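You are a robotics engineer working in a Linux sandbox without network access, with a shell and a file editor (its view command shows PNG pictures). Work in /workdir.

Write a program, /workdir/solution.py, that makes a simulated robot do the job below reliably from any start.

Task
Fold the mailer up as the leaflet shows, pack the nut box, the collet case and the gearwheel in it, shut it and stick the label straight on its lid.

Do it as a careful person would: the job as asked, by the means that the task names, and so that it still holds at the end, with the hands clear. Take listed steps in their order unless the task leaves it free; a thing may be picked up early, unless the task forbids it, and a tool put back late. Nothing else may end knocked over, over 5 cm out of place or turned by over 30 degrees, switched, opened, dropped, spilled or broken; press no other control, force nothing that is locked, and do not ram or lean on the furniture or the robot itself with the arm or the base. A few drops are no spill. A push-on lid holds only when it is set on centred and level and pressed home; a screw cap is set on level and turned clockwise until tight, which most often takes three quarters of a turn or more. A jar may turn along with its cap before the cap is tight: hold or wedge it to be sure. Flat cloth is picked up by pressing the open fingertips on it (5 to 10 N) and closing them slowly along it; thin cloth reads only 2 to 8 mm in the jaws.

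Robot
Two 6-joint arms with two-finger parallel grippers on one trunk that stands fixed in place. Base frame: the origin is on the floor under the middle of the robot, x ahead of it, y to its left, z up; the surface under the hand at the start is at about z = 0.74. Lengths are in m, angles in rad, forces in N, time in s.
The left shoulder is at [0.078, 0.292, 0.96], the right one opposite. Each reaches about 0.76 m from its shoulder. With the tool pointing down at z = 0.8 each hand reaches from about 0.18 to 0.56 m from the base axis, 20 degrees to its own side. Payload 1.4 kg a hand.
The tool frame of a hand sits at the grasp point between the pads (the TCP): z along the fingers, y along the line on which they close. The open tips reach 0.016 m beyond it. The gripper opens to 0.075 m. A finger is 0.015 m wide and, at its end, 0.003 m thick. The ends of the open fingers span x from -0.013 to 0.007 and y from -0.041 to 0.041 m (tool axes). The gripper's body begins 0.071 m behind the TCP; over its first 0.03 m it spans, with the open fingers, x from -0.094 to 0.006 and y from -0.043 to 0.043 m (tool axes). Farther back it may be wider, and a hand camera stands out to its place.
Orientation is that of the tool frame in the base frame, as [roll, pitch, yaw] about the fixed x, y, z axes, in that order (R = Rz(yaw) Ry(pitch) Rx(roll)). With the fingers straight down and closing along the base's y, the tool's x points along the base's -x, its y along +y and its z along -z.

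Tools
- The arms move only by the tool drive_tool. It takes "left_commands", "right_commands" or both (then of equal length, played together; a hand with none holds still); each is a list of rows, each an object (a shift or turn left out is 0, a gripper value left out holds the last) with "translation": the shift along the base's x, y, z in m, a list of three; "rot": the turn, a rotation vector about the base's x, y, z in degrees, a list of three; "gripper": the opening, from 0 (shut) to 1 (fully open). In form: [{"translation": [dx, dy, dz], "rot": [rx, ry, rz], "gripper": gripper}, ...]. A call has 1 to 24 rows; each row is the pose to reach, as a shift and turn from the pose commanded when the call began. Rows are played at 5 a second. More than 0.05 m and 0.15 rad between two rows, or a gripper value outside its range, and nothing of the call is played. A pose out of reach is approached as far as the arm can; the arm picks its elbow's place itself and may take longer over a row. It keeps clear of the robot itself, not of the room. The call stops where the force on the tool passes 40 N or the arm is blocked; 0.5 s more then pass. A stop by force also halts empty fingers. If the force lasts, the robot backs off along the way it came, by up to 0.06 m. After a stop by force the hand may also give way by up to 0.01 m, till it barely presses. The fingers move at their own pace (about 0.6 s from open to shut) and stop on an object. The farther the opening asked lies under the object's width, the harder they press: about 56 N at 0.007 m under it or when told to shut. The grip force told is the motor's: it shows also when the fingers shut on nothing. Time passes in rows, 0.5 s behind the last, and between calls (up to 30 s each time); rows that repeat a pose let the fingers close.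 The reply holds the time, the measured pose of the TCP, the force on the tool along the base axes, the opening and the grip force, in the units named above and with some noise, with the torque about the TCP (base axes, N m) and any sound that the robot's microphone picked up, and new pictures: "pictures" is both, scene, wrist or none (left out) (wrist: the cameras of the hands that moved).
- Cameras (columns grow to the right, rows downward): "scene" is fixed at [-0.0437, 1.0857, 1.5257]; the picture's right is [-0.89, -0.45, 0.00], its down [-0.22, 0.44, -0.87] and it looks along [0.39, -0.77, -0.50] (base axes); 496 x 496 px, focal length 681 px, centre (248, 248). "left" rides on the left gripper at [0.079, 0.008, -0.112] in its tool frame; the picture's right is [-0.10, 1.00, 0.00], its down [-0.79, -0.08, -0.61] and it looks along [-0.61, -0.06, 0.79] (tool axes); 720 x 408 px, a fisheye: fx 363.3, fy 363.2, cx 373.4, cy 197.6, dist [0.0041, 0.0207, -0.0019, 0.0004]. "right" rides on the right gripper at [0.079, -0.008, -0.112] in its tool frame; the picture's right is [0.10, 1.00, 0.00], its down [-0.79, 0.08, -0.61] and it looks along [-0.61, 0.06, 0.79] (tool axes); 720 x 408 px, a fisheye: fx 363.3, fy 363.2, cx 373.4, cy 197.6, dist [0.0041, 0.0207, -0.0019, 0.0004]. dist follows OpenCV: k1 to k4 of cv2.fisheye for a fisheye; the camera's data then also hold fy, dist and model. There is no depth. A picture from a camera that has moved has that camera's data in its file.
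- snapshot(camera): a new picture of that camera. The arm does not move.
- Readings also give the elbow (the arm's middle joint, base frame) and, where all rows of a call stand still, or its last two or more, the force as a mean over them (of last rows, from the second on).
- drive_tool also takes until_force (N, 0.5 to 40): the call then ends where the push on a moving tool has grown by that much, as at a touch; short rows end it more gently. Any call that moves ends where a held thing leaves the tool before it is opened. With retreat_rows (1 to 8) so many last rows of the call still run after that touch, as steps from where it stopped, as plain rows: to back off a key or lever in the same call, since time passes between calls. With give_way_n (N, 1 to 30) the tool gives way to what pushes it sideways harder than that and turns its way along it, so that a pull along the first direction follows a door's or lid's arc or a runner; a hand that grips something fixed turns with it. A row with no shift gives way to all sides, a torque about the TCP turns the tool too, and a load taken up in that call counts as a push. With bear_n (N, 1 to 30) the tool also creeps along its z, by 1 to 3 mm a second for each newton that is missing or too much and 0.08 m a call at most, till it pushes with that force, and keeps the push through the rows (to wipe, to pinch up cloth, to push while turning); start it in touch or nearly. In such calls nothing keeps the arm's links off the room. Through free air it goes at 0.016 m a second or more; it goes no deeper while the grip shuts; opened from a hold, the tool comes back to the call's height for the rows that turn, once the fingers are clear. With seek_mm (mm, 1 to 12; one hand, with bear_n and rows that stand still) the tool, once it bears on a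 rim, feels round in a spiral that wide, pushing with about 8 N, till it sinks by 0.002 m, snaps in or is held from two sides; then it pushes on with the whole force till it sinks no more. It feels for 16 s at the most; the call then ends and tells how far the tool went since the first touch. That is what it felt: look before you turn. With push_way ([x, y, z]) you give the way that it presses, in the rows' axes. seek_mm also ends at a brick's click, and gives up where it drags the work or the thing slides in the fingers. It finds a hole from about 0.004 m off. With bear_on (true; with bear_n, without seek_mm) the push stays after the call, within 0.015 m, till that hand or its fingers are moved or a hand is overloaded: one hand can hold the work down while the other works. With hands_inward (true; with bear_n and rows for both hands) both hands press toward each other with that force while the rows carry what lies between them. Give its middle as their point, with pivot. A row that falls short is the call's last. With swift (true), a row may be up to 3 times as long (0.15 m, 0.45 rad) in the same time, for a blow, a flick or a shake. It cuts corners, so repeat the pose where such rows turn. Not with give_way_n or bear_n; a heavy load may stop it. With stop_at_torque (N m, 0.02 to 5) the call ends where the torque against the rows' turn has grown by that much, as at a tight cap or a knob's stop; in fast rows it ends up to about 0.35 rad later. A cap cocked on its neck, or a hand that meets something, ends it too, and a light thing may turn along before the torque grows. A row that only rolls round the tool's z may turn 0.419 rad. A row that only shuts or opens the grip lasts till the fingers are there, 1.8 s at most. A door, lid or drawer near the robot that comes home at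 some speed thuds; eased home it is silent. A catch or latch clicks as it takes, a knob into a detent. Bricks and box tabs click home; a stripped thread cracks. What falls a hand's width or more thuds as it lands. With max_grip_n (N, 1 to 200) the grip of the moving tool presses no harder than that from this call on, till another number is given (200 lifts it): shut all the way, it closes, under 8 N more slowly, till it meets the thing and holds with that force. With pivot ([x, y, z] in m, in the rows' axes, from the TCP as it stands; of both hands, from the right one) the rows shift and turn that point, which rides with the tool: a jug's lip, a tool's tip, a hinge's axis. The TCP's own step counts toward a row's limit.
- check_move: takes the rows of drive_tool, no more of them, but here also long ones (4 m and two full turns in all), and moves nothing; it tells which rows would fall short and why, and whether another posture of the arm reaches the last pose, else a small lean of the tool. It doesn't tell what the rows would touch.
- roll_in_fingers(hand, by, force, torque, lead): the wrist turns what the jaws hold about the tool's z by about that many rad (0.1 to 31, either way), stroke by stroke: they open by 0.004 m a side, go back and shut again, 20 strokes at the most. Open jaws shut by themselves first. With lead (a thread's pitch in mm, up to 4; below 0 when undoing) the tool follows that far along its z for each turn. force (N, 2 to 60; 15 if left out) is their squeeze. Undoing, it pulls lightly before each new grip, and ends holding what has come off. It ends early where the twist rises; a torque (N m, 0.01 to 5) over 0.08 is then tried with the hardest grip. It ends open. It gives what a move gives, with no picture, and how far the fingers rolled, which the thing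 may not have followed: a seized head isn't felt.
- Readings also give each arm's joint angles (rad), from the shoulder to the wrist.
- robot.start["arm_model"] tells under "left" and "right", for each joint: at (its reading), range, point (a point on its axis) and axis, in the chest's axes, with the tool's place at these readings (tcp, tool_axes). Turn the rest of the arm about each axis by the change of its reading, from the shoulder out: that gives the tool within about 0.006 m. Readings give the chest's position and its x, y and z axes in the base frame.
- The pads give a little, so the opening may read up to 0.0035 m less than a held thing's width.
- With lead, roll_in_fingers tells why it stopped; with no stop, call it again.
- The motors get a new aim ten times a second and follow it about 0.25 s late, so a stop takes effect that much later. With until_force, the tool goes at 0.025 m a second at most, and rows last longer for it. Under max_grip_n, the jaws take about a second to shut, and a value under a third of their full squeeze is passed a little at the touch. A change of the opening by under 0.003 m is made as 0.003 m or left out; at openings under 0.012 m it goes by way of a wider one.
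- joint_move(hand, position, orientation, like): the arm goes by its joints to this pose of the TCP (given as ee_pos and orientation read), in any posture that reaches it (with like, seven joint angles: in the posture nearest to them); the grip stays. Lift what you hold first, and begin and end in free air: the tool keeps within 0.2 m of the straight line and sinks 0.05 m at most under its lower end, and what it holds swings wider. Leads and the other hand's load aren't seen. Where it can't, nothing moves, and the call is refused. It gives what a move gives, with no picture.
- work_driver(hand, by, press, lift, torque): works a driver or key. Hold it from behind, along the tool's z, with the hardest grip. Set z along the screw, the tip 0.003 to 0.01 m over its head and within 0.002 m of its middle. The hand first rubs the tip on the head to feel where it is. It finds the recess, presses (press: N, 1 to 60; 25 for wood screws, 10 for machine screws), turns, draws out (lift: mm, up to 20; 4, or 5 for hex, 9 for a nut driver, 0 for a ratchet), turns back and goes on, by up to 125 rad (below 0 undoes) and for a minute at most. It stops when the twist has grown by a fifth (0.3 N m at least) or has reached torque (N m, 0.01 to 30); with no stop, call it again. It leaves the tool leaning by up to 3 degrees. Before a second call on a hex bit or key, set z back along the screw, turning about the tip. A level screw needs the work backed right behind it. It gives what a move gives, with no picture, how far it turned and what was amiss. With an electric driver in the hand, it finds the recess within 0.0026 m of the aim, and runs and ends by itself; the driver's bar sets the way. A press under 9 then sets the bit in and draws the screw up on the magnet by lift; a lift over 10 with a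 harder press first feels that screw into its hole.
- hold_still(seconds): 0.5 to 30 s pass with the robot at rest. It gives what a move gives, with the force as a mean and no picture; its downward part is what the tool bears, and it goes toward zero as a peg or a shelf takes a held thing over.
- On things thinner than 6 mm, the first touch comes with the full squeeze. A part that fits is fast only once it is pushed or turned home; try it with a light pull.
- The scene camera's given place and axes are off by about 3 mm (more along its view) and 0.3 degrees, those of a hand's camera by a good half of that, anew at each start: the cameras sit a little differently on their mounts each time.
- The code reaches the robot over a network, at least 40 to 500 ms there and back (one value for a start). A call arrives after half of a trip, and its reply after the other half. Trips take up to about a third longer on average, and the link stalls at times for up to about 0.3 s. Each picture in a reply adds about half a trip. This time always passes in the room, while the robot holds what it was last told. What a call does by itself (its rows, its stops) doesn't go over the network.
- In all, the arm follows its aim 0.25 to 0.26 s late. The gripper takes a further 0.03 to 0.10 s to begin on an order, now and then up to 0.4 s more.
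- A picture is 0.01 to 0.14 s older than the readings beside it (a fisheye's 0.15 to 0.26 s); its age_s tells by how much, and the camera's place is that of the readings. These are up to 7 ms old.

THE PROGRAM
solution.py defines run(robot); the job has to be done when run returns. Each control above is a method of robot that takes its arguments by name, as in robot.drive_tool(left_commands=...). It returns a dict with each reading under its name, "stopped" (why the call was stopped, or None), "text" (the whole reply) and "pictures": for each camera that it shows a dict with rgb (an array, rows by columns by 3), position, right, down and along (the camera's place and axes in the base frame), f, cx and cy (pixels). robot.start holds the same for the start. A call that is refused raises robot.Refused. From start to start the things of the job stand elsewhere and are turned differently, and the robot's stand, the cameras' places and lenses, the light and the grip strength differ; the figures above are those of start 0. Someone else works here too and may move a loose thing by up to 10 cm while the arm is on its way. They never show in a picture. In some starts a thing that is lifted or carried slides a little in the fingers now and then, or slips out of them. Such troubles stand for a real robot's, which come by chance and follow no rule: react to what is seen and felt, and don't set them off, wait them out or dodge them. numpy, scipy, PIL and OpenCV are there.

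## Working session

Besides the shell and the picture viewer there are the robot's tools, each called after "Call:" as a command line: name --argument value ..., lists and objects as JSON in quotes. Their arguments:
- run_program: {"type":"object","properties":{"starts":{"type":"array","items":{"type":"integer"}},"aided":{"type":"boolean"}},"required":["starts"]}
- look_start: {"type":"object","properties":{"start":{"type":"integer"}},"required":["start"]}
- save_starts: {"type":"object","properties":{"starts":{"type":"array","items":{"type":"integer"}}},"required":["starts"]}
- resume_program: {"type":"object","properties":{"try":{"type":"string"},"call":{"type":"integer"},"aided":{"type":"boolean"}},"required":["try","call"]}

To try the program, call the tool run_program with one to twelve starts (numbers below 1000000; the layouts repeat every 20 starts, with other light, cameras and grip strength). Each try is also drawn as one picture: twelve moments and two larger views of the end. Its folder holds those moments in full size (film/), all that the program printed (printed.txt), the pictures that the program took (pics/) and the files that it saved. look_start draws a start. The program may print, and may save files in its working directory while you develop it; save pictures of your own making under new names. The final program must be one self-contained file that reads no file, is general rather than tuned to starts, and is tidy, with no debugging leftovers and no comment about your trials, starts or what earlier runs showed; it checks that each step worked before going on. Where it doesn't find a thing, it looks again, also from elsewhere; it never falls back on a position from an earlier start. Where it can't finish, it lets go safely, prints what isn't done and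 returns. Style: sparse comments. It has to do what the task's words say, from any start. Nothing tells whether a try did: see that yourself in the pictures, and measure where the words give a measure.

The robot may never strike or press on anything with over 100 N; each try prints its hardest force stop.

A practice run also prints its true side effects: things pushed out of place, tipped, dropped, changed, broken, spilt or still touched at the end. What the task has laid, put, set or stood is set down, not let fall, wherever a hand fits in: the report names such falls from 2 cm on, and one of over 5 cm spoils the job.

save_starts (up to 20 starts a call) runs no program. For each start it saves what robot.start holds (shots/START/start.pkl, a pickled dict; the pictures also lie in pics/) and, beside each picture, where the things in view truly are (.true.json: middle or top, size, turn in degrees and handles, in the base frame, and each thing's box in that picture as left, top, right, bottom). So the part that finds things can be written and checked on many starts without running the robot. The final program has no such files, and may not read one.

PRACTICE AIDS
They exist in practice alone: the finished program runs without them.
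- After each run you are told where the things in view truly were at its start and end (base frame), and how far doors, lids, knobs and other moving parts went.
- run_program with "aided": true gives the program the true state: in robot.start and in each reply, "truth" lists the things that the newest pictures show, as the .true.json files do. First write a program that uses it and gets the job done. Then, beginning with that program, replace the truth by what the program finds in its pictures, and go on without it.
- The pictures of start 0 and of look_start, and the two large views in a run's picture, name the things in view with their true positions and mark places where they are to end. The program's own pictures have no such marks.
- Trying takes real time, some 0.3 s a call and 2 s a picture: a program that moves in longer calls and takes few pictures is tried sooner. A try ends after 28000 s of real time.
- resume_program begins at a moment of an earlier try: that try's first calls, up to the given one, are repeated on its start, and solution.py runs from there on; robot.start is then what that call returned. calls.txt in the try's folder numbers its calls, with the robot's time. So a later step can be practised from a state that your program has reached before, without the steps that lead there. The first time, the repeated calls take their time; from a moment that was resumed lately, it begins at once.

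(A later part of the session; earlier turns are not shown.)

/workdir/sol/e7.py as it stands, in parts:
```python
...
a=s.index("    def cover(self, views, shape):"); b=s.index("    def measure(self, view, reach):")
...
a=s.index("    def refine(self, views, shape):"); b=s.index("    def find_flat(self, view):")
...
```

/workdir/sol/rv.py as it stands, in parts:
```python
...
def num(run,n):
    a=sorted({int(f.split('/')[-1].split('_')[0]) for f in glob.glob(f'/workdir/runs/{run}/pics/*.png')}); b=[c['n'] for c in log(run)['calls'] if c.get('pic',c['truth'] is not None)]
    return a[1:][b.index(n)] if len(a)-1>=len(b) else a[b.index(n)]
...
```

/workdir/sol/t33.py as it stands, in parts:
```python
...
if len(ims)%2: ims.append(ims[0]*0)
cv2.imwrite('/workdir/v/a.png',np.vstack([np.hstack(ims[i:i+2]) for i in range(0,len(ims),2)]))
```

Call:
run_program --starts '[100,101,102,103,104,105,106,107,108,109,110,111]' --aided false

```text
start 100: the program ran to its end; ended at 1839 s after 712 calls; force stops 0; side effects: none; picture: runs/135_start100/film.png
truly, at the start (base frame, m): mailer middle [0.42, -0.067, 0.741], turned -92.0 degrees; nut box middle [0.379, 0.254, 0.748], turned 179.0 degrees; mailer inside top [0.424, -0.067, 0.743], turned -92.0 degrees; collet case middle [0.407, 0.375, 0.748], turned -47.0 degrees; gearwheel middle [0.479, 0.252, 0.748], turned -157.0 degrees; label middle [0.61, -0.28, 0.806], turned -90.0 degrees; motor module middle [0.29, -0.581, 0.766], turned -90.0 degrees; red gear guard middle [0.39, -0.585, 0.765], turned -90.0 degrees; headstock middle [0.319, -0.675, 0.776], turned -90.0 degrees; mailer right inner wall middle [0.413, -0.253, 0.741], turned to -0.0 degrees (shut 90.0, open 0.0); mailer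 right wall top middle [0.414, -0.218, 0.741], turned to -0.0 degrees (shut 90.0, open 0.0); mailer right front ear middle [0.334, -0.166, 0.741], turned to -0.0 degrees (shut 90.0, open 0.0); mailer right outer wall middle [0.416, -0.183, 0.741], turned to -0.0 degrees (shut 90.0, open 0.0); spindle gear middle [0.5, -0.643, 0.767], turned 0.0 degrees; mailer right back ear middle [0.499, -0.172, 0.741], turned to 0.0 degrees (shut 90.0, open 0.0); chuck spindle middle [0.5, -0.729, 0.767], turned -2.0 degrees
truly, at the end (base frame, m): label middle [0.392, -0.042, 0.806], turned -90.0 degrees; mailer right wall top middle [0.39, -0.126, 0.807], turned to 89.6 degrees (shut 90.0, open 0.0); mailer left wall top middle [0.388, 0.035, 0.807], turned to 86.5 degrees (shut 90.0, open 0.0); mailer right outer wall middle [0.39, -0.129, 0.774], turned to 89.6 degrees (shut 90.0, open 0.0); mailer left outer wall middle [0.388, 0.038, 0.774], turned to 89.6 degrees (shut 90.0, open 0.0); mailer right lid wing middle [0.392, -0.117, 0.78], turned to 91.4 degrees (shut 90.0, open 0.0); mailer right inner wall middle [0.39, -0.122, 0.775], turned to 89.8 degrees (shut 90.0, open 0.0); mailer left inner wall middle [0.388, 0.031, 0.775], turned to 92.9 degrees (shut 90.0, open 0.0); mailer left lid wing middle [0.39, 0.025, 0.78], turned to 92.8 degrees (shut 90.0, open 0.0); mailer lid middle [0.39, -0.045, 0.804], turned to 91.5 degrees (shut 90.0, open 0.0); mailer front wall middle [0.337, -0.046, 0.774], turned to 89.2 degrees (shut 90.0, open 0.0); mailer tuck flap middle [0.34, -0.046, 0.773], turned to 88.1 degrees (shut 90.0, open 0.0); red gear guard middle [0.39, -0.585, 0.765], turned -90.0 degrees; motor module middle [0.29, -0.581, 0.766], turned -90.0 degrees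; leaflet middle [0.632, 0.309, 0.873], turned -88.0 degrees; mailer back wall middle [0.44, -0.045, 0.774], turned to 91.2 degrees (shut 90.0, open 0.0)
truly, parts that move: mailer right inner wall turns from 90 (shut) to 0 (open) degrees: -0 at the start, -0 to 154.3 on the way, 89.8 at the end; mailer right wall top turns from 90 (shut) to 0 (open) degrees: -0 at the start, -0 to 91.5 on the way, 89.6 at the end; mailer right front ear turns from 90 (shut) to 0 (open) degrees: -0 at the start, -16.2 to 135.2 on the way, 89.4 at the end; mailer right outer wall turns from 90 (shut) to 0 (open) degrees: -0 at the start, -0 to 90.4 on the way, 89.6 at the end; mailer right back ear turns from 90 (shut) to 0 (open) degrees: 0 at the start, -0.8 to 142.4 on the way, 89.5 at the end; mailer left inner wall turns from 90 (shut) to 0 (open) degrees: -0 at the start, -0 to 154.7 on the way, 92.9 at the end; mailer left wall top turns from 90 (shut) to 0 (open) degrees: -0 at the start, -0.7 to 87.8 on the way, 86.5 at the end; mailer left front ear turns from 90 (shut) to 0 (open) degrees: -0 at the start, -15.3 to 139.7 on the way, 89.4 at the end
The mailer is folded, packed, shut and labelled.

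start 101: the program ran to its end; ended at 2061 s after 751 calls; force stops 0; side effects: none; picture: runs/135_start101/film.png
truly, at the start (base frame, m): mailer middle [0.35, -0.121, 0.741], turned -98.0 degrees; nut box middle [0.367, 0.202, 0.748], turned -23.0 degrees; mailer inside top [0.354, -0.122, 0.743], turned -98.0 degrees; collet case middle [0.317, 0.357, 0.748], turned 49.0 degrees; gearwheel middle [0.278, 0.154, 0.748], turned -135.0 degrees; label middle [0.51, -0.33, 0.806], turned -90.0 degrees; mailer left inner wall middle [0.376, 0.064, 0.741], turned to -0.0 degrees (shut 90.0, open 0.0); mailer front wall middle [0.267, -0.11, 0.741], turned to 0.0 degrees (shut 90.0, open 0.0); mailer left wall top middle [0.371, 0.029, 0.741], turned to -0.0 degrees (shut 90.0, open 0.0); mailer right front ear middle [0.254, -0.211, 0.741], turned to -0.0 degrees (shut 90.0, open 0.0); mailer left front ear middle [0.283, -0.008, 0.741], turned to -0.0 degrees (shut 90.0, open 0.0); mailer right outer wall middle [0.334, -0.236, 0.741], turned to -0.0 degrees (shut 90.0, open 0.0); mailer left outer wall middle [0.366, -0.006, 0.741], turned to -0.0 degrees (shut 90.0, open 0.0); mailer back wall middle [0.434, -0.133, 0.741], turned to -0.0 degrees (shut 90.0, open 0.0); mailer right wall top middle [0.329, -0.272, 0.741], turned to -0.0 degrees (shut 90.0, open 0.0); mailer right back ear middle [0.418, -0.234, 0.741], turned to 0.0 degrees (shut 90.0, open 0.0)
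truly, at the end (base frame, m): label middle [0.386, -0.128, 0.806], turned -89.0 degrees; mailer left wall top middle [0.387, -0.052, 0.807], turned to 89.3 degrees (shut 90.0, open 0.0); mailer right wall top middle [0.389, -0.212, 0.807], turned to 89.0 degrees (shut 90.0, open 0.0); mailer left outer wall middle [0.387, -0.048, 0.774], turned to 89.6 degrees (shut 90.0, open 0.0); mailer right outer wall middle [0.389, -0.215, 0.774], turned to 89.6 degrees (shut 90.0, open 0.0); mailer left lid wing middle [0.389, -0.06, 0.78], turned to 90.5 degrees (shut 90.0, open 0.0); mailer left inner wall middle [0.387, -0.056, 0.775], turned to 90.0 degrees (shut 90.0, open 0.0); mailer right lid wing middle [0.391, -0.204, 0.78], turned to 89.2 degrees (shut 90.0, open 0.0); mailer right inner wall middle [0.389, -0.208, 0.775], turned to 90.3 degrees (shut 90.0, open 0.0); red gear guard middle [0.29, -0.635, 0.765], turned -90.0 degrees; mailer lid middle [0.388, -0.132, 0.804], turned to 91.5 degrees (shut 90.0, open 0.0); leaflet middle [0.589, 0.254, 0.873], turned -92.0 degrees; motor module middle [0.19, -0.631, 0.766], turned -90.0 degrees; mailer front wall middle [0.336, -0.133, 0.774], turned to 89.2 degrees (shut 90.0, open 0.0); mailer tuck flap middle [0.339, -0.133, 0.773], turned to 88.1 degrees (shut 90.0, open 0.0); mailer back wall middle [0.439, -0.131, 0.774], turned to 91.2 degrees (shut 90.0, open 0.0)
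truly, parts that move: mailer left inner wall turns from 90 (shut) to 0 (open) degrees: -0 at the start, -0 to 154.4 on the way, 90 at the end; mailer front wall turns from 90 (shut) to 0 (open) degrees: 0 at the start, 0 to 142.8 on the way, 89.2 at the end; mailer left wall top turns from 90 (shut) to 0 (open) degrees: -0 at the start, -0.1 to 90.3 on the way, 89.3 at the end; mailer right front ear turns from 90 (shut) to 0 (open) degrees: -0 at the start, -17.9 to 138.9 on the way, 89.4 at the end; mailer left front ear turns from 90 (shut) to 0 (open) degrees: -0 at the start, -17.8 to 142.1 on the way, 89.4 at the end; mailer right outer wall turns from 90 (shut) to 0 (open) degrees: -0 at the start, -0 to 90.4 on the way, 89.6 at the end; mailer left outer wall turns from 90 (shut) to 0 (open) degrees: -0 at the start, -0 to 90.4 on the way, 89.6 at the end; mailer back wall turns from 90 (shut) to 0 (open) degrees: -0 at the start, -0 to 145.1 on the way, 91.2 at the end
The mailer is folded, packed, shut and labelled.

start 102: the program ran to its end; ended at 2436 s after 863 calls; force stops 0; side effects: none; picture: runs/135_start102/film.png
truly, at the start (base frame, m): mailer middle [0.296, -0.203, 0.741], turned -60.0 degrees; nut box middle [0.288, 0.187, 0.748], turned -130.0 degrees; mailer inside top [0.299, -0.201, 0.743], turned -60.0 degrees; collet case middle [0.292, 0.31, 0.748], turned -179.0 degrees; gearwheel middle [0.255, 0.098, 0.748], turned 174.0 degrees; label middle [0.46, -0.38, 0.806], turned -90.0 degrees; mailer left inner wall middle [0.202, -0.042, 0.741], turned to -0.0 degrees (shut 90.0, open 0.0); mailer back wall middle [0.368, -0.161, 0.741], turned to -0.0 degrees (shut 90.0, open 0.0); mailer left wall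 top middle [0.219, -0.072, 0.741], turned to -0.0 degrees (shut 90.0, open 0.0); mailer right outer wall middle [0.354, -0.303, 0.741], turned to -0.0 degrees (shut 90.0, open 0.0); mailer left back ear middle [0.315, -0.073, 0.741], turned to 0.0 degrees (shut 90.0, open 0.0); mailer right back ear middle [0.418, -0.25, 0.741], turned to 0.0 degrees (shut 90.0, open 0.0); mailer left lid wing middle [0.391, -0.037, 0.741], turned to 0.0 degrees (shut 90.0, open 0.0); mailer front wall middle [0.223, -0.245, 0.741], turned to 0.0 degrees (shut 90.0, open 0.0); mailer right wall top middle [0.372, -0.334, 0.741], turned to -0.0 degrees (shut 90.0, open 0.0); mailer right front ear middle [0.276, -0.333, 0.741], turned to -0.0 degrees (shut 90.0, open 0.0)
truly, at the end (base frame, m): mailer middle [0.395, -0.216, 0.741], turned -89.0 degrees; label middle [0.397, -0.214, 0.806], turned -88.0 degrees; mailer left wall top middle [0.394, -0.136, 0.807], turned to 89.4 degrees (shut 90.0, open 0.0); mailer right wall top middle [0.396, -0.297, 0.807], turned to 88.8 degrees (shut 90.0, open 0.0); mailer left front ear middle [0.365, -0.137, 0.773], turned to 89.4 degrees (shut 90.0, open 0.0); mailer left outer wall middle [0.394, -0.133, 0.774], turned to 89.6 degrees (shut 90.0, open 0.0); mailer right outer wall middle [0.396, -0.3, 0.774], turned to 89.6 degrees (shut 90.0, open 0.0); mailer left inner wall middle [0.394, -0.14, 0.775], turned to 89.9 degrees (shut 90.0, open 0.0); red gear guard middle [0.24, -0.685, 0.765], turned -90.0 degrees; mailer left lid wing middle [0.396, -0.146, 0.78], turned to 93.9 degrees (shut 90.0, open 0.0); mailer right lid wing middle [0.398, -0.289, 0.78], turned to 89.7 degrees (shut 90.0, open 0.0); mailer right inner wall middle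 [0.396, -0.293, 0.775], turned to 90.5 degrees (shut 90.0, open 0.0); leaflet middle [0.514, 0.216, 0.873], turned -87.0 degrees; mailer lid middle [0.395, -0.216, 0.804], turned to 91.5 degrees (shut 90.0, open 0.0); spindle gear middle [0.35, -0.743, 0.767], turned 0.0 degrees; mailer front wall middle [0.343, -0.217, 0.774], turned to 89.2 degrees (shut 90.0, open 0.0)
truly, parts that move: mailer left inner wall turns from 90 (shut) to 0 (open) degrees: -0 at the start, -0.1 to 154.4 on the way, 89.9 at the end; mailer back wall turns from 90 (shut) to 0 (open) degrees: -0 at the start, -0 to 142.9 on the way, 91.2 at the end; mailer left wall top turns from 90 (shut) to 0 (open) degrees: -0 at the start, -0.1 to 90.3 on the way, 89.4 at the end; mailer right outer wall turns from 90 (shut) to 0 (open) degrees: -0 at the start, -0 to 90.4 on the way, 89.6 at the end; mailer left back ear turns from 90 (shut) to 0 (open) degrees: 0 at the start, -13.8 to 143.7 on the way, 89.5 at the end; mailer right back ear turns from 90 (shut) to 0 (open) degrees: 0 at the start, -13.8 to 142 on the way, 89.5 at the end; mailer left lid wing turns from 90 (shut) to 0 (open) degrees: 0 at the start, 0 to 159.9 on the way, 93.9 at the end; mailer front wall turns from 90 (shut) to 0 (open) degrees: 0 at the start, 0 to 142.9 on the way, 89.2 at the end
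The mailer is folded, packed, shut and labelled.

start 103: the program ran to its end; ended at 2003 s after 730 calls; force stops 0; side effects: none; picture: runs/135_start103/film.png
truly, at the start (base frame, m): mailer middle [0.411, -0.057, 0.741], turned -88.0 degrees; nut box middle [0.427, 0.217, 0.748], turned 173.0 degrees; mailer inside top [0.415, -0.057, 0.743], turned -88.0 degrees; collet case middle [0.338, 0.32, 0.748], turned -30.0 degrees; gearwheel middle [0.333, 0.399, 0.748], turned -42.0 degrees; label middle [0.51, -0.28, 0.806], turned -90.0 degrees; mailer front wall middle [0.327, -0.059, 0.741], turned to 0.0 degrees (shut 90.0, open 0.0); mailer left inner wall middle [0.405, 0.13, 0.741], turned to -0.0 degrees (shut 90.0, open 0.0); mailer left front ear middle [0.325, 0.043, 0.741], turned to -0.0 degrees (shut 90.0, open 0.0); mailer left wall top middle [0.406, 0.095, 0.741], turned to -0.0 degrees (shut 90.0, open 0.0); mailer left outer wall middle [0.407, 0.059, 0.741], turned to -0.0 degrees (shut 90.0, open 0.0); mailer right front ear middle [0.331, -0.162, 0.741], turned to -0.0 degrees (shut 90.0, open 0.0); mailer right outer wall middle [0.414, -0.173, 0.741], turned to -0.0 degrees (shut 90.0, open 0.0); mailer left back ear middle [0.49, 0.048, 0.741], turned to 0.0 degrees (shut 90.0, open 0.0); mailer right wall top middle [0.415, -0.208, 0.741], turned to -0.0 degrees (shut 90.0, open 0.0); mailer back wall middle [0.495, -0.054, 0.741], turned to -0.0 degrees (shut 90.0, open 0.0)
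truly, at the end (base frame, m): label middle [0.381, -0.067, 0.806], turned -92.0 degrees; mailer right wall top middle [0.38, -0.151, 0.807], turned to 89.8 degrees (shut 90.0, open 0.0); mailer left wall top middle [0.385, 0.009, 0.807], turned to 89.5 degrees (shut 90.0, open 0.0); mailer right outer wall middle [0.38, -0.154, 0.774], turned to 89.6 degrees (shut 90.0, open 0.0); mailer left outer wall middle [0.385, 0.013, 0.774], turned to 89.6 degrees (shut 90.0, open 0.0); mailer right lid wing middle [0.382, -0.143, 0.78], turned to 89.1 degrees (shut 90.0, open 0.0); mailer left lid wing middle [0.386, 0.001, 0.78], turned to 89.8 degrees (shut 90.0, open 0.0); mailer right inner wall middle [0.38, -0.147, 0.775], turned to 89.6 degrees (shut 90.0, open 0.0); mailer left inner wall middle [0.385, 0.006, 0.775], turned to 89.9 degrees (shut 90.0, open 0.0); red gear guard middle [0.29, -0.585, 0.765], turned -90.0 degrees; leaflet middle [0.585, 0.304, 0.873], turned -89.0 degrees; mailer lid middle [0.383, -0.071, 0.804], turned to 91.5 degrees (shut 90.0, open 0.0); mailer front wall middle [0.33, -0.069, 0.774], turned to 89.2 degrees (shut 90.0, open 0.0); mailer tuck flap middle [0.333, -0.069, 0.773], turned to 88.1 degrees (shut 90.0, open 0.0); motor module middle [0.19, -0.581, 0.766], turned -90.0 degrees; mailer back wall middle [0.433, -0.072, 0.774], turned to 91.2 degrees (shut 90.0, open 0.0)
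truly, parts that move: mailer front wall turns from 90 (shut) to 0 (open) degrees: 0 at the start, 0 to 141.9 on the way, 89.2 at the end; mailer left inner wall turns from 90 (shut) to 0 (open) degrees: -0 at the start, -0 to 154.5 on the way, 89.9 at the end; mailer left front ear turns from 90 (shut) to 0 (open) degrees: -0 at the start, -14.5 to 139.1 on the way, 89.4 at the end; mailer left wall top turns from 90 (shut) to 0 (open) degrees: -0 at the start, -0.1 to 90.6 on the way, 89.5 at the end; mailer left outer wall turns from 90 (shut) to 0 (open) degrees: -0 at the start, -0 to 90.4 on the way, 89.6 at the end; mailer right front ear turns from 90 (shut) to 0 (open) degrees: -0 at the start, -15 to 134.4 on the way, 89.4 at the end; mailer right outer wall turns from 90 (shut) to 0 (open) degrees: -0 at the start, -0 to 90.4 on the way, 89.6 at the end; mailer left back ear turns from 90 (shut) to 0 (open) degrees: 0 at the start, -17.7 to 144.8 on the way, 89.5 at the end
The mailer is folded, packed, shut and labelled.

start 104: the program ran to its end; ended at 2043 s after 734 calls; force stops 0; side effects: none; picture: runs/135_start104/film.png
truly, at the start (base frame, m): mailer middle [0.375, -0.136, 0.741], turned -94.0 degrees; nut box middle [0.405, 0.198, 0.748], turned -26.0 degrees; mailer inside top [0.379, -0.136, 0.743], turned -94.0 degrees; collet case middle [0.358, 0.394, 0.748], turned -111.0 degrees; gearwheel middle [0.28, 0.049, 0.748], turned -99.0 degrees; label middle [0.51, -0.33, 0.806], turned -90.0 degrees; mailer front wall middle [0.291, -0.129, 0.741], turned to 0.0 degrees (shut 90.0, open 0.0); mailer right front ear middle [0.284, -0.232, 0.741], turned to -0.0 degrees (shut 90.0, open 0.0); mailer right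 outer wall middle [0.366, -0.251, 0.741], turned to -0.0 degrees (shut 90.0, open 0.0); mailer left front ear middle [0.3, -0.027, 0.741], turned to -0.0 degrees (shut 90.0, open 0.0); mailer right wall top middle [0.363, -0.287, 0.741], turned to -0.0 degrees (shut 90.0, open 0.0); mailer left inner wall middle [0.389, 0.05, 0.741], turned to -0.0 degrees (shut 90.0, open 0.0); mailer back wall middle [0.459, -0.142, 0.741], turned to -0.0 degrees (shut 90.0, open 0.0); mailer left outer wall middle [0.383, -0.02, 0.741], turned to -0.0 degrees (shut 90.0, open 0.0); mailer right inner wall middle [0.36, -0.322, 0.741], turned to -0.0 degrees (shut 90.0, open 0.0); mailer right back ear middle [0.449, -0.244, 0.741], turned to 0.0 degrees (shut 90.0, open 0.0)
truly, at the end (base frame, m): mailer middle [0.398, -0.133, 0.741], turned -89.0 degrees; label middle [0.397, -0.13, 0.806], turned -88.0 degrees; mailer left wall top middle [0.396, -0.053, 0.807], turned to 82.9 degrees (shut 90.0, open 0.0); mailer right wall top middle [0.399, -0.213, 0.807], turned to 88.9 degrees (shut 90.0, open 0.0); mailer left outer wall middle [0.396, -0.049, 0.774], turned to 89.6 degrees (shut 90.0, open 0.0); mailer right outer wall middle [0.4, -0.216, 0.774], turned to 89.6 degrees (shut 90.0, open 0.0); mailer left inner wall middle [0.397, -0.057, 0.776], turned to 96.4 degrees (shut 90.0, open 0.0); mailer right lid wing middle [0.401, -0.205, 0.78], turned to 89.1 degrees (shut 90.0, open 0.0); mailer right inner wall middle [0.399, -0.209, 0.775], turned to 90.5 degrees (shut 90.0, open 0.0); red gear guard middle [0.29, -0.635, 0.765], turned -90.0 degrees; leaflet middle [0.584, 0.262, 0.873], turned -91.0 degrees; mailer lid middle [0.398, -0.133, 0.804], turned to 91.5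 degrees (shut 90.0, open 0.0); mailer front wall middle [0.346, -0.134, 0.774], turned to 89.2 degrees (shut 90.0, open 0.0); mailer tuck flap middle [0.349, -0.134, 0.773], turned to 88.1 degrees (shut 90.0, open 0.0); motor module middle [0.19, -0.631, 0.766], turned -90.0 degrees; mailer back wall middle [0.449, -0.132, 0.774], turned to 91.2 degrees (shut 90.0, open 0.0)
truly, parts that move: mailer front wall turns from 90 (shut) to 0 (open) degrees: 0 at the start, 0 to 141.3 on the way, 89.2 at the end; mailer right front ear turns from 90 (shut) to 0 (open) degrees: -0 at the start, -13.9 to 134.1 on the way, 89.4 at the end; mailer right outer wall turns from 90 (shut) to 0 (open) degrees: -0 at the start, -0.1 to 90.4 on the way, 89.6 at the end; mailer left front ear turns from 90 (shut) to 0 (open) degrees: -0 at the start, -13.2 to 138.5 on the way, 89.4 at the end; mailer right wall top turns from 90 (shut) to 0 (open) degrees: -0 at the start, -0.2 to 91.8 on the way, 88.9 at the end; mailer left inner wall turns from 90 (shut) to 0 (open) degrees: -0 at the start, -0.1 to 154.6 on the way, 96.4 at the end; mailer back wall turns from 90 (shut) to 0 (open) degrees: -0 at the start, -0 to 145.5 on the way, 91.2 at the end; mailer left outer wall turns from 90 (shut) to 0 (open) degrees: -0 at the start, -0 to 90.4 on the way, 89.6 at the end
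The mailer is folded, packed, shut and labelled.

start 105: the program ran to its end; ended at 1909 s after 740 calls; force stops 0; side effects: none; picture: runs/135_start105/film.png
truly, at the start (base frame, m): mailer middle [0.337, 0.044, 0.741], turned -88.0 degrees; nut box middle [0.216, 0.332, 0.748], turned 170.0 degrees; mailer inside top [0.341, 0.044, 0.743], turned -88.0 degrees; collet case middle [0.333, 0.468, 0.748], turned 109.0 degrees; gearwheel middle [0.373, 0.391, 0.748], turned 47.0 degrees; label middle [0.46, -0.18, 0.806], turned -90.0 degrees; mailer front wall middle [0.253, 0.041, 0.741], turned to 0.0 degrees (shut 90.0, open 0.0); mailer right front ear middle [0.257, -0.061, 0.741], turned to -0.0 degrees (shut 90.0, open 0.0); mailer right outer wall middle [0.34, -0.072, 0.741], turned to -0.0 degrees (shut 90.0, open 0.0); leaflet middle [0.534, 0.405, 0.873], turned -90.0 degrees; mailer left front ear middle [0.252, 0.144, 0.741], turned to -0.0 degrees (shut 90.0, open 0.0); mailer right wall top middle [0.341, -0.108, 0.741], turned to -0.0 degrees (shut 90.0, open 0.0); mailer back wall middle [0.421, 0.046, 0.741], turned to -0.0 degrees (shut 90.0, open 0.0); mailer left outer wall middle [0.334, 0.159, 0.741], turned to -0.0 degrees (shut 90.0, open 0.0); mailer right back ear middle [0.422, -0.057, 0.741], turned to 0.0 degrees (shut 90.0, open 0.0); mailer left inner wall middle [0.332, 0.23, 0.741], turned to -0.0 degrees (shut 90.0, open 0.0)
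truly, at the end (base frame, m): label middle [0.372, -0.012, 0.806], turned -90.0 degrees; mailer right wall top middle [0.375, -0.095, 0.807], turned to 89.2 degrees (shut 90.0, open 0.0); mailer left wall top middle [0.374, 0.066, 0.807], turned to 89.8 degrees (shut 90.0, open 0.0); red gear guard middle [0.24, -0.485, 0.765], turned -90.0 degrees; mailer right outer wall middle [0.375, -0.098, 0.774], turned to 89.6 degrees (shut 90.0, open 0.0); mailer left outer wall middle [0.374, 0.069, 0.774], turned to 89.6 degrees (shut 90.0, open 0.0); mailer right lid wing middle [0.376, -0.086, 0.78], turned to 90.8 degrees (shut 90.0, open 0.0); mailer right inner wall middle [0.375, -0.091, 0.775], turned to 90.2 degrees (shut 90.0, open 0.0); mailer left inner wall middle [0.374, 0.062, 0.775], turned to 89.6 degrees (shut 90.0, open 0.0); mailer left lid wing middle [0.376, 0.056, 0.78], turned to 92.6 degrees (shut 90.0, open 0.0); leaflet middle [0.534, 0.405, 0.873], turned -90.0 degrees; mailer lid middle [0.375, -0.014, 0.804], turned to 91.5 degrees (shut 90.0, open 0.0); motor module middle [0.14, -0.481, 0.766], turned -90.0 degrees; mailer front wall middle [0.322, -0.015, 0.774], turned to 89.2 degrees (shut 90.0, open 0.0); mailer tuck flap middle [0.325, -0.015, 0.773], turned to 88.1 degrees (shut 90.0, open 0.0); spindle gear middle [0.35, -0.543, 0.767], turned 0.0 degrees
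truly, parts that move: mailer front wall turns from 90 (shut) to 0 (open) degrees: 0 at the start, 0 to 140.4 on the way, 89.2 at the end; mailer right front ear turns from 90 (shut) to 0 (open) degrees: -0 at the start, -11.8 to 136.2 on the way, 89.4 at the end; mailer right outer wall turns from 90 (shut) to 0 (open) degrees: -0 at the start, -0 to 90.4 on the way, 89.6 at the end; mailer left front ear turns from 90 (shut) to 0 (open) degrees: -0 at the start, -11.2 to 144.7 on the way, 89.4 at the end; mailer right wall top turns from 90 (shut) to 0 (open) degrees: -0 at the start, -0 to 92.3 on the way, 89.2 at the end; mailer back wall turns from 90 (shut) to 0 (open) degrees: -0 at the start, -0 to 146.5 on the way, 91.2 at the end; mailer left outer wall turns from 90 (shut) to 0 (open) degrees: -0 at the start, -0 to 90.4 on the way, 89.6 at the end; mailer right back ear turns from 90 (shut) to 0 (open) degrees: 0 at the start, -23.7 to 144.9 on the way, 89.5 at the end
The mailer is folded, packed, shut and labelled.

start 106: the program ran to its end; ended at 1872 s after 710 calls; force stops 0; side effects: none; picture: runs/135_start106/film.png
truly, at the start (base frame, m): mailer middle [0.452, -0.025, 0.741], turned -99.0 degrees; nut box middle [0.471, 0.337, 0.748], turned 110.0 degrees; mailer inside top [0.456, -0.025, 0.743], turned -99.0 degrees; collet case middle [0.377, 0.195, 0.748], turned -77.0 degrees; gearwheel middle [0.388, 0.279, 0.748], turned 157.0 degrees; label middle [0.61, -0.28, 0.806], turned -90.0 degrees; motor module middle [0.29, -0.581, 0.766], turned -90.0 degrees; mailer left front ear middle [0.386, 0.089, 0.741], turned to -0.0 degrees (shut 90.0, open 0.0); red gear guard middle [0.39, -0.584, 0.765],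 turned -90.0 degrees; mailer left inner wall middle [0.48, 0.16, 0.741], turned to -0.0 degrees (shut 90.0, open 0.0); mailer left wall top middle [0.475, 0.125, 0.741], turned to -0.0 degrees (shut 90.0, open 0.0); mailer left outer wall middle [0.47, 0.09, 0.741], turned to -0.0 degrees (shut 90.0, open 0.0); mailer front wall middle [0.369, -0.012, 0.741], turned to 0.0 degrees (shut 90.0, open 0.0); headstock middle [0.32, -0.675, 0.776], turned -90.0 degrees; mailer left back ear middle [0.549, 0.064, 0.741], turned to 0.0 degrees (shut 90.0, open 0.0); mailer right inner wall middle [0.423, -0.209, 0.741], turned to -0.0 degrees (shut 90.0, open 0.0)
truly, at the end (base frame, m): label middle [0.394, -0.043, 0.806], turned -88.0 degrees; mailer left wall top middle [0.39, 0.033, 0.807], turned to 89.8 degrees (shut 90.0, open 0.0); mailer right wall top middle [0.396, -0.127, 0.807], turned to 89.7 degrees (shut 90.0, open 0.0); mailer left outer wall middle [0.389, 0.036, 0.774], turned to 89.6 degrees (shut 90.0, open 0.0); mailer right outer wall middle [0.396, -0.131, 0.774], turned to 89.6 degrees (shut 90.0, open 0.0); mailer right lid wing middle [0.397, -0.119, 0.78], turned to 89.9 degrees (shut 90.0, open 0.0); mailer left inner wall middle [0.39, 0.029, 0.775], turned to 89.6 degrees (shut 90.0, open 0.0); mailer left lid wing middle [0.392, 0.024, 0.78], turned to 92.8 degrees (shut 90.0, open 0.0); mailer right inner wall middle [0.395, -0.124, 0.775], turned to 89.6 degrees (shut 90.0, open 0.0); mailer lid middle [0.393, -0.047, 0.804], turned to 91.5 degrees (shut 90.0, open 0.0); red gear guard middle [0.39, -0.584, 0.765], turned -90.0 degrees; mailer front wall middle [0.341, -0.049, 0.774], turned to 89.2 degrees (shut 90.0, open 0.0); mailer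 tuck flap middle [0.344, -0.049, 0.773], turned to 88.1 degrees (shut 90.0, open 0.0); motor module middle [0.29, -0.581, 0.766], turned -90.0 degrees; mailer back wall middle [0.443, -0.045, 0.774], turned to 91.2 degrees (shut 90.0, open 0.0); leaflet middle [0.666, 0.301, 0.873], turned -89.0 degrees
truly, parts that move: mailer left front ear turns from 90 (shut) to 0 (open) degrees: -0 at the start, -19 to 139.4 on the way, 89.4 at the end; mailer left inner wall turns from 90 (shut) to 0 (open) degrees: -0 at the start, -0 to 154.6 on the way, 89.6 at the end; mailer left wall top turns from 90 (shut) to 0 (open) degrees: -0 at the start, -0.4 to 90.8 on the way, 89.8 at the end; mailer left outer wall turns from 90 (shut) to 0 (open) degrees: -0 at the start, -0 to 90.4 on the way, 89.6 at the end; mailer front wall turns from 90 (shut) to 0 (open) degrees: 0 at the start, -0.1 to 143.3 on the way, 89.2 at the end; mailer left back ear turns from 90 (shut) to 0 (open) degrees: 0 at the start, -12.1 to 147.4 on the way, 89.5 at the end; mailer right inner wall turns from 90 (shut) to 0 (open) degrees: -0 at the start, -0 to 154.3 on the way, 89.6 at the end; mailer right wall top turns from 90 (shut) to 0 (open) degrees: -0 at the start, -0 to 91.5 on the way, 89.7 at the end
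The mailer is folded, packed, shut and labelled.

start 107: the program ran to its end; ended at 2036 s after 712 calls; force stops 0; side effects: none; picture: runs/135_start107/film.png
truly, at the start (base frame, m): mailer middle [0.36, -0.035, 0.741], turned -87.0 degrees; nut box middle [0.326, 0.28, 0.748], turned -58.0 degrees; mailer inside top [0.364, -0.035, 0.743], turned -87.0 degrees; collet case middle [0.344, 0.466, 0.748], turned -45.0 degrees; gearwheel middle [0.241, 0.193, 0.748], turned -93.0 degrees; label middle [0.46, -0.23, 0.806], turned -90.0 degrees; red gear guard middle [0.24, -0.534, 0.765], turned -90.0 degrees; spindle gear middle [0.35, -0.593, 0.767], turned 0.0 degrees; mailer left inner wall middle [0.35, 0.151, 0.741], turned to -0.0 degrees (shut 90.0, open 0.0); motor module middle [0.14, -0.531, 0.766], turned -90.0 degrees; mailer left wall top middle [0.352, 0.116, 0.741], turned to -0.0 degrees (shut 90.0, open 0.0); mailer right inner wall middle [0.369, -0.222, 0.741], turned to -0.0 degrees (shut 90.0, open 0.0); leaflet middle [0.534, 0.355, 0.873], turned -90.0 degrees; mailer left outer wall middle [0.354, 0.08, 0.741], turned to -0.0 degrees (shut 90.0, open 0.0); mailer right wall top middle [0.368, -0.187, 0.741], turned to -0.0 degrees (shut 90.0, open 0.0); headstock middle [0.17, -0.625, 0.776], turned -90.0 degrees
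truly, at the end (base frame, m): label middle [0.38, -0.061, 0.806], turned -90.0 degrees; mailer left wall top middle [0.38, 0.014, 0.807], turned to 89.7 degrees (shut 90.0, open 0.0); mailer right wall top middle [0.382, -0.147, 0.807], turned to 89.4 degrees (shut 90.0, open 0.0); red gear guard middle [0.24, -0.534, 0.765], turned -90.0 degrees; mailer left outer wall middle [0.38, 0.017, 0.774], turned to 89.6 degrees (shut 90.0, open 0.0); mailer right outer wall middle [0.382, -0.15, 0.774], turned to 89.6 degrees (shut 90.0, open 0.0); mailer right lid wing middle [0.383, -0.138, 0.78], turned to 90.3 degrees (shut 90.0, open 0.0); mailer left inner wall middle [0.38, 0.01, 0.775], turned to 89.6 degrees (shut 90.0, open 0.0); mailer left lid wing middle [0.382, 0.005, 0.78], turned to 92.2 degrees (shut 90.0, open 0.0); mailer right inner wall middle [0.382, -0.143, 0.775], turned to 90.0 degrees (shut 90.0, open 0.0); leaflet middle [0.534, 0.355, 0.873], turned -90.0 degrees; mailer lid middle [0.381, -0.066, 0.804], turned to 91.5 degrees (shut 90.0, open 0.0); spindle gear middle [0.35, -0.593, 0.767], turned 0.0 degrees; motor module middle [0.14, -0.531, 0.766], turned -90.0 degrees; mailer front wall middle [0.329, -0.067, 0.774], turned to 89.2 degrees (shut 90.0, open 0.0); mailer tuck flap middle [0.332, -0.067, 0.773], turned to 88.1 degrees (shut 90.0, open 0.0)
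truly, parts that move: mailer left inner wall turns from 90 (shut) to 0 (open) degrees: -0 at the start, -0 to 154.7 on the way, 89.6 at the end; mailer left wall top turns from 90 (shut) to 0 (open) degrees: -0 at the start, -1 to 90.7 on the way, 89.7 at the end; mailer right inner wall turns from 90 (shut) to 0 (open) degrees: -0 at the start, -0 to 154.2 on the way, 90 at the end; mailer left outer wall turns from 90 (shut) to 0 (open) degrees: -0 at the start, -0 to 90.4 on the way, 89.6 at the end; mailer right wall top turns from 90 (shut) to 0 (open) degrees: -0 at the start, -0 to 91.7 on the way, 89.4 at the end; mailer right front ear turns from 90 (shut) to 0 (open) degrees: -0 at the start, -12.9 to 135.3 on the way, 89.4 at the end; mailer right outer wall turns from 90 (shut) to 0 (open) degrees: -0 at the start, -0 to 90.4 on the way, 89.6 at the end; mailer front wall turns from 90 (shut) to 0 (open) degrees: 0 at the start, 0 to 140.8 on the way, 89.2 at the end
The mailer is folded, packed, shut and labelled.

start 108: the program ran to its end; ended at 1999 s after 730 calls; force stops 0; side effects: none; picture: runs/135_start108/film.png
truly, at the start (base frame, m): mailer middle [0.376, -0.141, 0.741], turned -81.0 degrees; nut box middle [0.44, 0.167, 0.748], turned -107.0 degrees; mailer inside top [0.38, -0.14, 0.743], turned -81.0 degrees; collet case middle [0.338, 0.378, 0.748], turned -127.0 degrees; gearwheel middle [0.311, 0.197, 0.748], turned -37.0 degrees; label middle [0.51, -0.33, 0.806], turned -90.0 degrees; mailer left inner wall middle [0.346, 0.043, 0.741], turned to -0.0 degrees (shut 90.0, open 0.0); mailer front wall middle [0.293, -0.154, 0.741], turned to 0.0 degrees (shut 90.0, open 0.0); mailer left front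 ear middle [0.278, -0.053, 0.741], turned to -0.0 degrees (shut 90.0, open 0.0); mailer left wall top middle [0.352, 0.009, 0.741], turned to -0.0 degrees (shut 90.0, open 0.0); mailer left outer wall middle [0.357, -0.026, 0.741], turned to -0.0 degrees (shut 90.0, open 0.0); mailer right front ear middle [0.31, -0.255, 0.741], turned to -0.0 degrees (shut 90.0, open 0.0); mailer back wall middle [0.459, -0.128, 0.741], turned to -0.0 degrees (shut 90.0, open 0.0); mailer right outer wall middle [0.394, -0.255, 0.741], turned to -0.0 degrees (shut 90.0, open 0.0); mailer left back ear middle [0.441, -0.027, 0.741], turned to 0.0 degrees (shut 90.0, open 0.0); leaflet middle [0.584, 0.255, 0.873], turned -90.0 degrees
truly, at the end (base frame, m): label middle [0.369, -0.115, 0.806], turned -91.0 degrees; mailer right wall top middle [0.37, -0.197, 0.807], turned to 89.0 degrees (shut 90.0, open 0.0); mailer left wall top middle [0.378, -0.037, 0.807], turned to 89.7 degrees (shut 90.0, open 0.0); mailer right outer wall middle [0.37, -0.201, 0.774], turned to 89.6 degrees (shut 90.0, open 0.0); mailer left outer wall middle [0.378, -0.034, 0.774], turned to 89.6 degrees (shut 90.0, open 0.0); mailer right lid wing middle [0.372, -0.19, 0.78], turned to 89.1 degrees (shut 90.0, open 0.0); mailer right inner wall middle [0.37, -0.194, 0.775], turned to 90.4 degrees (shut 90.0, open 0.0); mailer left inner wall middle [0.377, -0.041, 0.775], turned to 89.7 degrees (shut 90.0, open 0.0); red gear guard middle [0.29, -0.635, 0.765], turned -90.0 degrees; leaflet middle [0.584, 0.255, 0.873], turned -90.0 degrees; mailer lid middle [0.374, -0.117, 0.804], turned to 91.5 degrees (shut 90.0, open 0.0); mailer front wall middle [0.322, -0.115, 0.774], turned to 89.2 degrees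 (shut 90.0, open 0.0); mailer tuck flap middle [0.325, -0.115, 0.773], turned to 88.1 degrees (shut 90.0, open 0.0); motor module middle [0.19, -0.631, 0.766], turned -90.0 degrees; mailer back wall middle [0.424, -0.12, 0.774], turned to 91.2 degrees (shut 90.0, open 0.0); spindle gear middle [0.4, -0.693, 0.767], turned 0.0 degrees
truly, parts that move: mailer left inner wall turns from 90 (shut) to 0 (open) degrees: -0 at the start, -0 to 154.4 on the way, 89.7 at the end; mailer front wall turns from 90 (shut) to 0 (open) degrees: 0 at the start, 0 to 138.3 on the way, 89.2 at the end; mailer left front ear turns from 90 (shut) to 0 (open) degrees: -0 at the start, -7.1 to 141 on the way, 89.4 at the end; mailer left wall top turns from 90 (shut) to 0 (open) degrees: -0 at the start, -0.1 to 90.5 on the way, 89.7 at the end; mailer left outer wall turns from 90 (shut) to 0 (open) degrees: -0 at the start, -0 to 90.4 on the way, 89.6 at the end; mailer right front ear turns from 90 (shut) to 0 (open) degrees: -0 at the start, -7.6 to 136.7 on the way, 89.4 at the end; mailer back wall turns from 90 (shut) to 0 (open) degrees: -0 at the start, -0 to 147.8 on the way, 91.2 at the end; mailer right outer wall turns from 90 (shut) to 0 (open) degrees: -0 at the start, -0.1 to 90.4 on the way, 89.6 at the end
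The mailer is folded, packed, shut and labelled.

start 109: the program ran to its end; ended at 1858 s after 698 calls; force stops 0; side effects: none; picture: runs/135_start109/film.png
truly, at the start (base frame, m): mailer middle [0.38, -0.086, 0.741], turned -84.0 degrees; nut box middle [0.446, 0.284, 0.748], turned 22.0 degrees; mailer inside top [0.384, -0.085, 0.743], turned -84.0 degrees; collet case middle [0.367, 0.377, 0.748], turned -94.0 degrees; gearwheel middle [0.304, 0.219, 0.748], turned -131.0 degrees; label middle [0.56, -0.28, 0.806], turned -90.0 degrees; mailer left inner wall middle [0.36, 0.1, 0.741], turned to -0.0 degrees (shut 90.0, open 0.0); mailer front wall middle [0.296, -0.095, 0.741], turned to 0.0 degrees (shut 90.0, open 0.0); mailer left wall top middle [0.364, 0.065, 0.741], turned to -0.0 degrees (shut 90.0, open 0.0); mailer left front ear middle [0.287, 0.007, 0.741], turned to -0.0 degrees (shut 90.0, open 0.0); mailer right front ear middle [0.308, -0.197, 0.741], turned to -0.0 degrees (shut 90.0, open 0.0); mailer left outer wall middle [0.367, 0.03, 0.741], turned to -0.0 degrees (shut 90.0, open 0.0); mailer right outer wall middle [0.392, -0.201, 0.741], turned to -0.0 degrees (shut 90.0, open 0.0); mailer left back ear middle [0.451, 0.025, 0.741], turned to 0.0 degrees (shut 90.0, open 0.0); mailer back wall middle [0.463, -0.077, 0.741], turned to -0.0 degrees (shut 90.0, open 0.0); mailer right wall top middle [0.396, -0.237, 0.741], turned to -0.0 degrees (shut 90.0, open 0.0)
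truly, at the end (base frame, m): label middle [0.389, -0.06, 0.806], turned -88.0 degrees; mailer right wall top middle [0.391, -0.142, 0.807], turned to 89.7 degrees (shut 90.0, open 0.0); mailer left wall top middle [0.386, 0.018, 0.807], turned to 89.8 degrees (shut 90.0, open 0.0); mailer right outer wall middle [0.391, -0.146, 0.774], turned to 89.6 degrees (shut 90.0, open 0.0); mailer left outer wall middle [0.386, 0.021, 0.774], turned to 89.6 degrees (shut 90.0, open 0.0); mailer right lid wing middle [0.392, -0.134, 0.78], turned to 91.2 degrees (shut 90.0, open 0.0); mailer right inner wall middle [0.391, -0.139, 0.775], turned to 89.7 degrees (shut 90.0, open 0.0); mailer left inner wall middle [0.386, 0.014, 0.775], turned to 89.6 degrees (shut 90.0, open 0.0); red gear guard middle [0.34, -0.584, 0.765], turned -90.0 degrees; mailer lid middle [0.389, -0.062, 0.804], turned to 91.5 degrees (shut 90.0, open 0.0); motor module middle [0.24, -0.581, 0.766], turned -90.0 degrees; mailer front wall middle [0.336, -0.064, 0.774], turned to 89.2 degrees (shut 90.0, open 0.0); mailer tuck flap middle [0.339, -0.064, 0.773], turned to 88.1 degrees (shut 90.0, open 0.0); mailer back wall middle [0.439, -0.061, 0.774], turned to 91.2 degrees (shut 90.0, open 0.0); leaflet middle [0.634, 0.293, 0.873], turned -91.0 degrees; headstock middle [0.27, -0.675, 0.776], turned -90.0 degrees
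truly, parts that move: mailer left inner wall turns from 90 (shut) to 0 (open) degrees: -0 at the start, -0 to 154.7 on the way, 89.6 at the end; mailer front wall turns from 90 (shut) to 0 (open) degrees: 0 at the start, -0.1 to 143 on the way, 89.2 at the end; mailer left wall top turns from 90 (shut) to 0 (open) degrees: -0 at the start, -0.5 to 91 on the way, 89.8 at the end; mailer left front ear turns from 90 (shut) to 0 (open) degrees: -0 at the start, -18.2 to 141.3 on the way, 89.4 at the end; mailer right front ear turns from 90 (shut) to 0 (open) degrees: -0 at the start, -18.2 to 135.3 on the way, 89.4 at the end; mailer left outer wall turns from 90 (shut) to 0 (open) degrees: -0 at the start, -0 to 90.4 on the way, 89.6 at the end; mailer right outer wall turns from 90 (shut) to 0 (open) degrees: -0 at the start, -0 to 90.4 on the way, 89.6 at the end; mailer left back ear turns from 90 (shut) to 0 (open) degrees: 0 at the start, -15.7 to 148.1 on the way, 89.4 at the end
The mailer is folded, packed, shut and labelled.

start 110: the program ran to its end; ended at 1978 s after 755 calls; force stops 0; side effects: none; picture: runs/135_start110/film.png
truly, at the start (base frame, m): mailer middle [0.282, 0.015, 0.741], turned -116.0 degrees; nut box middle [0.24, 0.485, 0.748], turned -72.0 degrees; mailer inside top [0.286, 0.013, 0.743], turned -116.0 degrees; collet case middle [0.284, 0.281, 0.748], turned -121.0 degrees; gearwheel middle [0.379, 0.378, 0.748], turned 174.0 degrees; label middle [0.46, -0.23, 0.806], turned -90.0 degrees; mailer back wall middle [0.358, -0.023, 0.741], turned to -0.0 degrees (shut 90.0, open 0.0); mailer right outer wall middle [0.231, -0.089, 0.741], turned to -0.0 degrees (shut 90.0, open 0.0); mailer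 right back ear middle [0.311, -0.114, 0.741], turned to 0.0 degrees (shut 90.0, open 0.0); mailer front wall middle [0.207, 0.052, 0.741], turned to 0.0 degrees (shut 90.0, open 0.0); mailer right front ear middle [0.163, -0.041, 0.741], turned to -0.0 degrees (shut 90.0, open 0.0); mailer right wall top middle [0.215, -0.122, 0.741], turned to -0.0 degrees (shut 90.0, open 0.0); mailer left outer wall middle [0.333, 0.119, 0.741], turned to -0.0 degrees (shut 90.0, open 0.0); mailer left back ear middle [0.402, 0.07, 0.741], turned to 0.0 degrees (shut 90.0, open 0.0); mailer right inner wall middle [0.2, -0.153, 0.741], turned to -0.0 degrees (shut 90.0, open 0.0); mailer lid middle [0.432, -0.059, 0.741], turned to -0.0 degrees (shut 90.0, open 0.0)
truly, at the end (base frame, m): label middle [0.394, -0.059, 0.806], turned -88.0 degrees; mailer right wall top middle [0.396, -0.144, 0.807], turned to 88.8 degrees (shut 90.0, open 0.0); mailer left wall top middle [0.39, 0.017, 0.807], turned to 89.6 degrees (shut 90.0, open 0.0); mailer right outer wall middle [0.396, -0.147, 0.774], turned to 89.6 degrees (shut 90.0, open 0.0); mailer left outer wall middle [0.39, 0.02, 0.774], turned to 89.6 degrees (shut 90.0, open 0.0); red gear guard middle [0.24, -0.535, 0.765], turned -90.0 degrees; mailer right inner wall middle [0.396, -0.14, 0.775], turned to 90.6 degrees (shut 90.0, open 0.0); mailer left inner wall middle [0.39, 0.013, 0.775], turned to 89.8 degrees (shut 90.0, open 0.0); mailer right lid wing middle [0.397, -0.134, 0.78], turned to 93.3 degrees (shut 90.0, open 0.0); leaflet middle [0.536, 0.361, 0.873], turned -88.0 degrees; mailer lid middle [0.393, -0.064, 0.804], turned to 91.5 degrees (shut 90.0, open 0.0); spindle gear middle [0.35, -0.593, 0.767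], turned 0.0 degrees; mailer front wall middle [0.341, -0.066, 0.774], turned to 89.2 degrees (shut 90.0, open 0.0); mailer tuck flap middle [0.344, -0.066, 0.773], turned to 88.1 degrees (shut 90.0, open 0.0); motor module middle [0.14, -0.531, 0.766], turned -90.0 degrees; mailer back wall middle [0.444, -0.062, 0.774], turned to 91.2 degrees (shut 90.0, open 0.0)
truly, parts that move: mailer back wall turns from 90 (shut) to 0 (open) degrees: -0 at the start, -0 to 141.8 on the way, 91.2 at the end; mailer right outer wall turns from 90 (shut) to 0 (open) degrees: -0 at the start, -0 to 90.4 on the way, 89.6 at the end; mailer right back ear turns from 90 (shut) to 0 (open) degrees: 0 at the start, -11.6 to 148.9 on the way, 89.5 at the end; mailer front wall turns from 90 (shut) to 0 (open) degrees: 0 at the start, 0 to 145.1 on the way, 89.2 at the end; mailer right front ear turns from 90 (shut) to 0 (open) degrees: -0 at the start, -24.1 to 131.7 on the way, 89.4 at the end; mailer right wall top turns from 90 (shut) to 0 (open) degrees: -0 at the start, -0.2 to 91.8 on the way, 88.8 at the end; mailer left outer wall turns from 90 (shut) to 0 (open) degrees: -0 at the start, -0 to 90.4 on the way, 89.6 at the end; mailer left back ear turns from 90 (shut) to 0 (open) degrees: 0 at the start, -11.6 to 142.4 on the way, 89.5 at the end
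The mailer is folded, packed, shut and labelled.

start 111: the program ran to its end; ended at 1890 s after 706 calls; force stops 0; side effects: none; picture: runs/135_start111/film.png
truly, at the start (base frame, m): mailer middle [0.41, -0.096, 0.741], turned -97.0 degrees; nut box middle [0.317, 0.192, 0.748], turned -30.0 degrees; mailer inside top [0.414, -0.096, 0.743], turned -97.0 degrees; collet case middle [0.416, 0.357, 0.748], turned 88.0 degrees; gearwheel middle [0.32, 0.088, 0.748], turned -29.0 degrees; label middle [0.56, -0.33, 0.806], turned -90.0 degrees; mailer left front ear middle [0.34, 0.016, 0.741], turned to -0.0 degrees (shut 90.0, open 0.0); mailer left inner wall middle [0.432, 0.09, 0.741], turned to -0.0 degrees (shut 90.0, open 0.0); mailer left wall top middle [0.428, 0.055, 0.741], turned to -0.0 degrees (shut 90.0, open 0.0); mailer left outer wall middle [0.424, 0.02, 0.741], turned to -0.0 degrees (shut 90.0, open 0.0); mailer front wall middle [0.327, -0.086, 0.741], turned to 0.0 degrees (shut 90.0, open 0.0); mailer right front ear middle [0.316, -0.188, 0.741], turned to -0.0 degrees (shut 90.0, open 0.0); mailer left back ear middle [0.504, -0.003, 0.741], turned to 0.0 degrees (shut 90.0, open 0.0); mailer right outer wall middle [0.397, -0.211, 0.741], turned to -0.0 degrees (shut 90.0, open 0.0); mailer right wall top middle [0.393, -0.247, 0.741], turned to -0.0 degrees (shut 90.0, open 0.0); leaflet middle [0.621, 0.254, 0.873], turned -89.0 degrees
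truly, at the end (base frame, m): label middle [0.375, -0.104, 0.806], turned -87.0 degrees; mailer right wall top middle [0.378, -0.189, 0.807], turned to 89.3 degrees (shut 90.0, open 0.0); mailer left wall top middle [0.376, -0.029, 0.807], turned to 89.7 degrees (shut 90.0, open 0.0); mailer right outer wall middle [0.378, -0.193, 0.774], turned to 89.6 degrees (shut 90.0, open 0.0); mailer left outer wall middle [0.376, -0.025, 0.774], turned to 89.6 degrees (shut 90.0, open 0.0); mailer right lid wing middle [0.38, -0.181, 0.78], turned to 90.4 degrees (shut 90.0, open 0.0); mailer right inner wall middle [0.378, -0.185, 0.775], turned to 90.1 degrees (shut 90.0, open 0.0); mailer left inner wall middle [0.376, -0.033, 0.775], turned to 89.7 degrees (shut 90.0, open 0.0); red gear guard middle [0.34, -0.635, 0.765], turned -90.0 degrees; mailer lid middle [0.377, -0.109, 0.804], turned to 91.5 degrees (shut 90.0, open 0.0); mailer front wall middle [0.325, -0.11, 0.774], turned to 89.2 degrees (shut 90.0, open 0.0); mailer tuck flap middle [0.328, -0.11, 0.773], turned to 88.1 degrees (shut 90.0, open 0.0); motor module middle [0.24, -0.631, 0.766], turned -90.0 degrees; mailer back wall middle [0.428, -0.108, 0.774], turned to 91.2 degrees (shut 90.0, open 0.0); leaflet middle [0.621, 0.254, 0.873], turned -89.0 degrees; headstock middle [0.269, -0.725, 0.776], turned -90.0 degrees
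truly, parts that move: mailer left front ear turns from 90 (shut) to 0 (open) degrees: -0 at the start, -18.6 to 140.3 on the way, 89.4 at the end; mailer left inner wall turns from 90 (shut) to 0 (open) degrees: -0 at the start, -0 to 154.7 on the way, 89.7 at the end; mailer left wall top turns from 90 (shut) to 0 (open) degrees: -0 at the start, -0.6 to 90.7 on the way, 89.7 at the end; mailer left outer wall turns from 90 (shut) to 0 (open) degrees: -0 at the start, -0 to 90.4 on the way, 89.6 at the end; mailer front wall turns from 90 (shut) to 0 (open) degrees: 0 at the start, 0 to 143.1 on the way, 89.2 at the end; mailer right front ear turns from 90 (shut) to 0 (open) degrees: -0 at the start, -18.7 to 137.1 on the way, 89.4 at the end; mailer left back ear turns from 90 (shut) to 0 (open) degrees: 0 at the start, -20.2 to 142 on the way, 89.5 at the end; mailer right outer wall turns from 90 (shut) to 0 (open) degrees: -0 at the start, -0 to 90.4 on the way, 89.6 at the end
The mailer is folded, packed, shut and labelled.
```

```bash
cd /workdir/sol; cat > chk.py <<'E'
# chk.py RUN : packed box (hand camera) and end view for each try
import sys,glob,cv2,numpy as np,re
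ims=[]
for d in sorted(glob.glob(f'/workdir/runs/{sys.argv[1]}_start*')):
    P=sorted(f for f in glob.glob(d+'/pics/*.png') if 'scene' not in f); s=''.join(f.split('_')[-1][0] for f in P)
    m=max(re.finditer('l+',s),key=lambda m:(len(m[0])>=9,m.end())); a=cv2.imread(P[m.end()-1])[40:340,170:570]
    b=cv2.imread([f for f in P if 'left' in f][-1-int(sys.argv[2]) if len(sys.argv)>2 else -1])[40:340,170:570]
    im=cv2.resize(np.hstack([a,b]),None,fx=.62,fy=.62,interpolation=cv2.INTER_AREA); cv2.putText(im,d.split('start')[1],(4,16),0,0.55,(0,255,255),1); ims.append(im)
while len(ims)%3: ims.append(0*ims[0])
cv2.imwrite('/workdir/v/a.png',np.vstack([np.hstack(ims[i:i+3]) for i in range(0,len(ims),3)]))
E
python3 chk.py 135; ls /workdir/runs/135_start100 /workdir/runs/135_start100/film
```

```text
/workdir/runs/135_start100:
calls.txt
film
film.png
pics
printed.txt
solution.py

/workdir/runs/135_start100/film:
00_0s.png
01_57s.png
02_111s.png
03_164s.png
04_265s.png
05_419s.png
06_653s.png
07_860s.png
08_1066s.png
09_1246s.png
10_1539s.png
11_1839s.png
```

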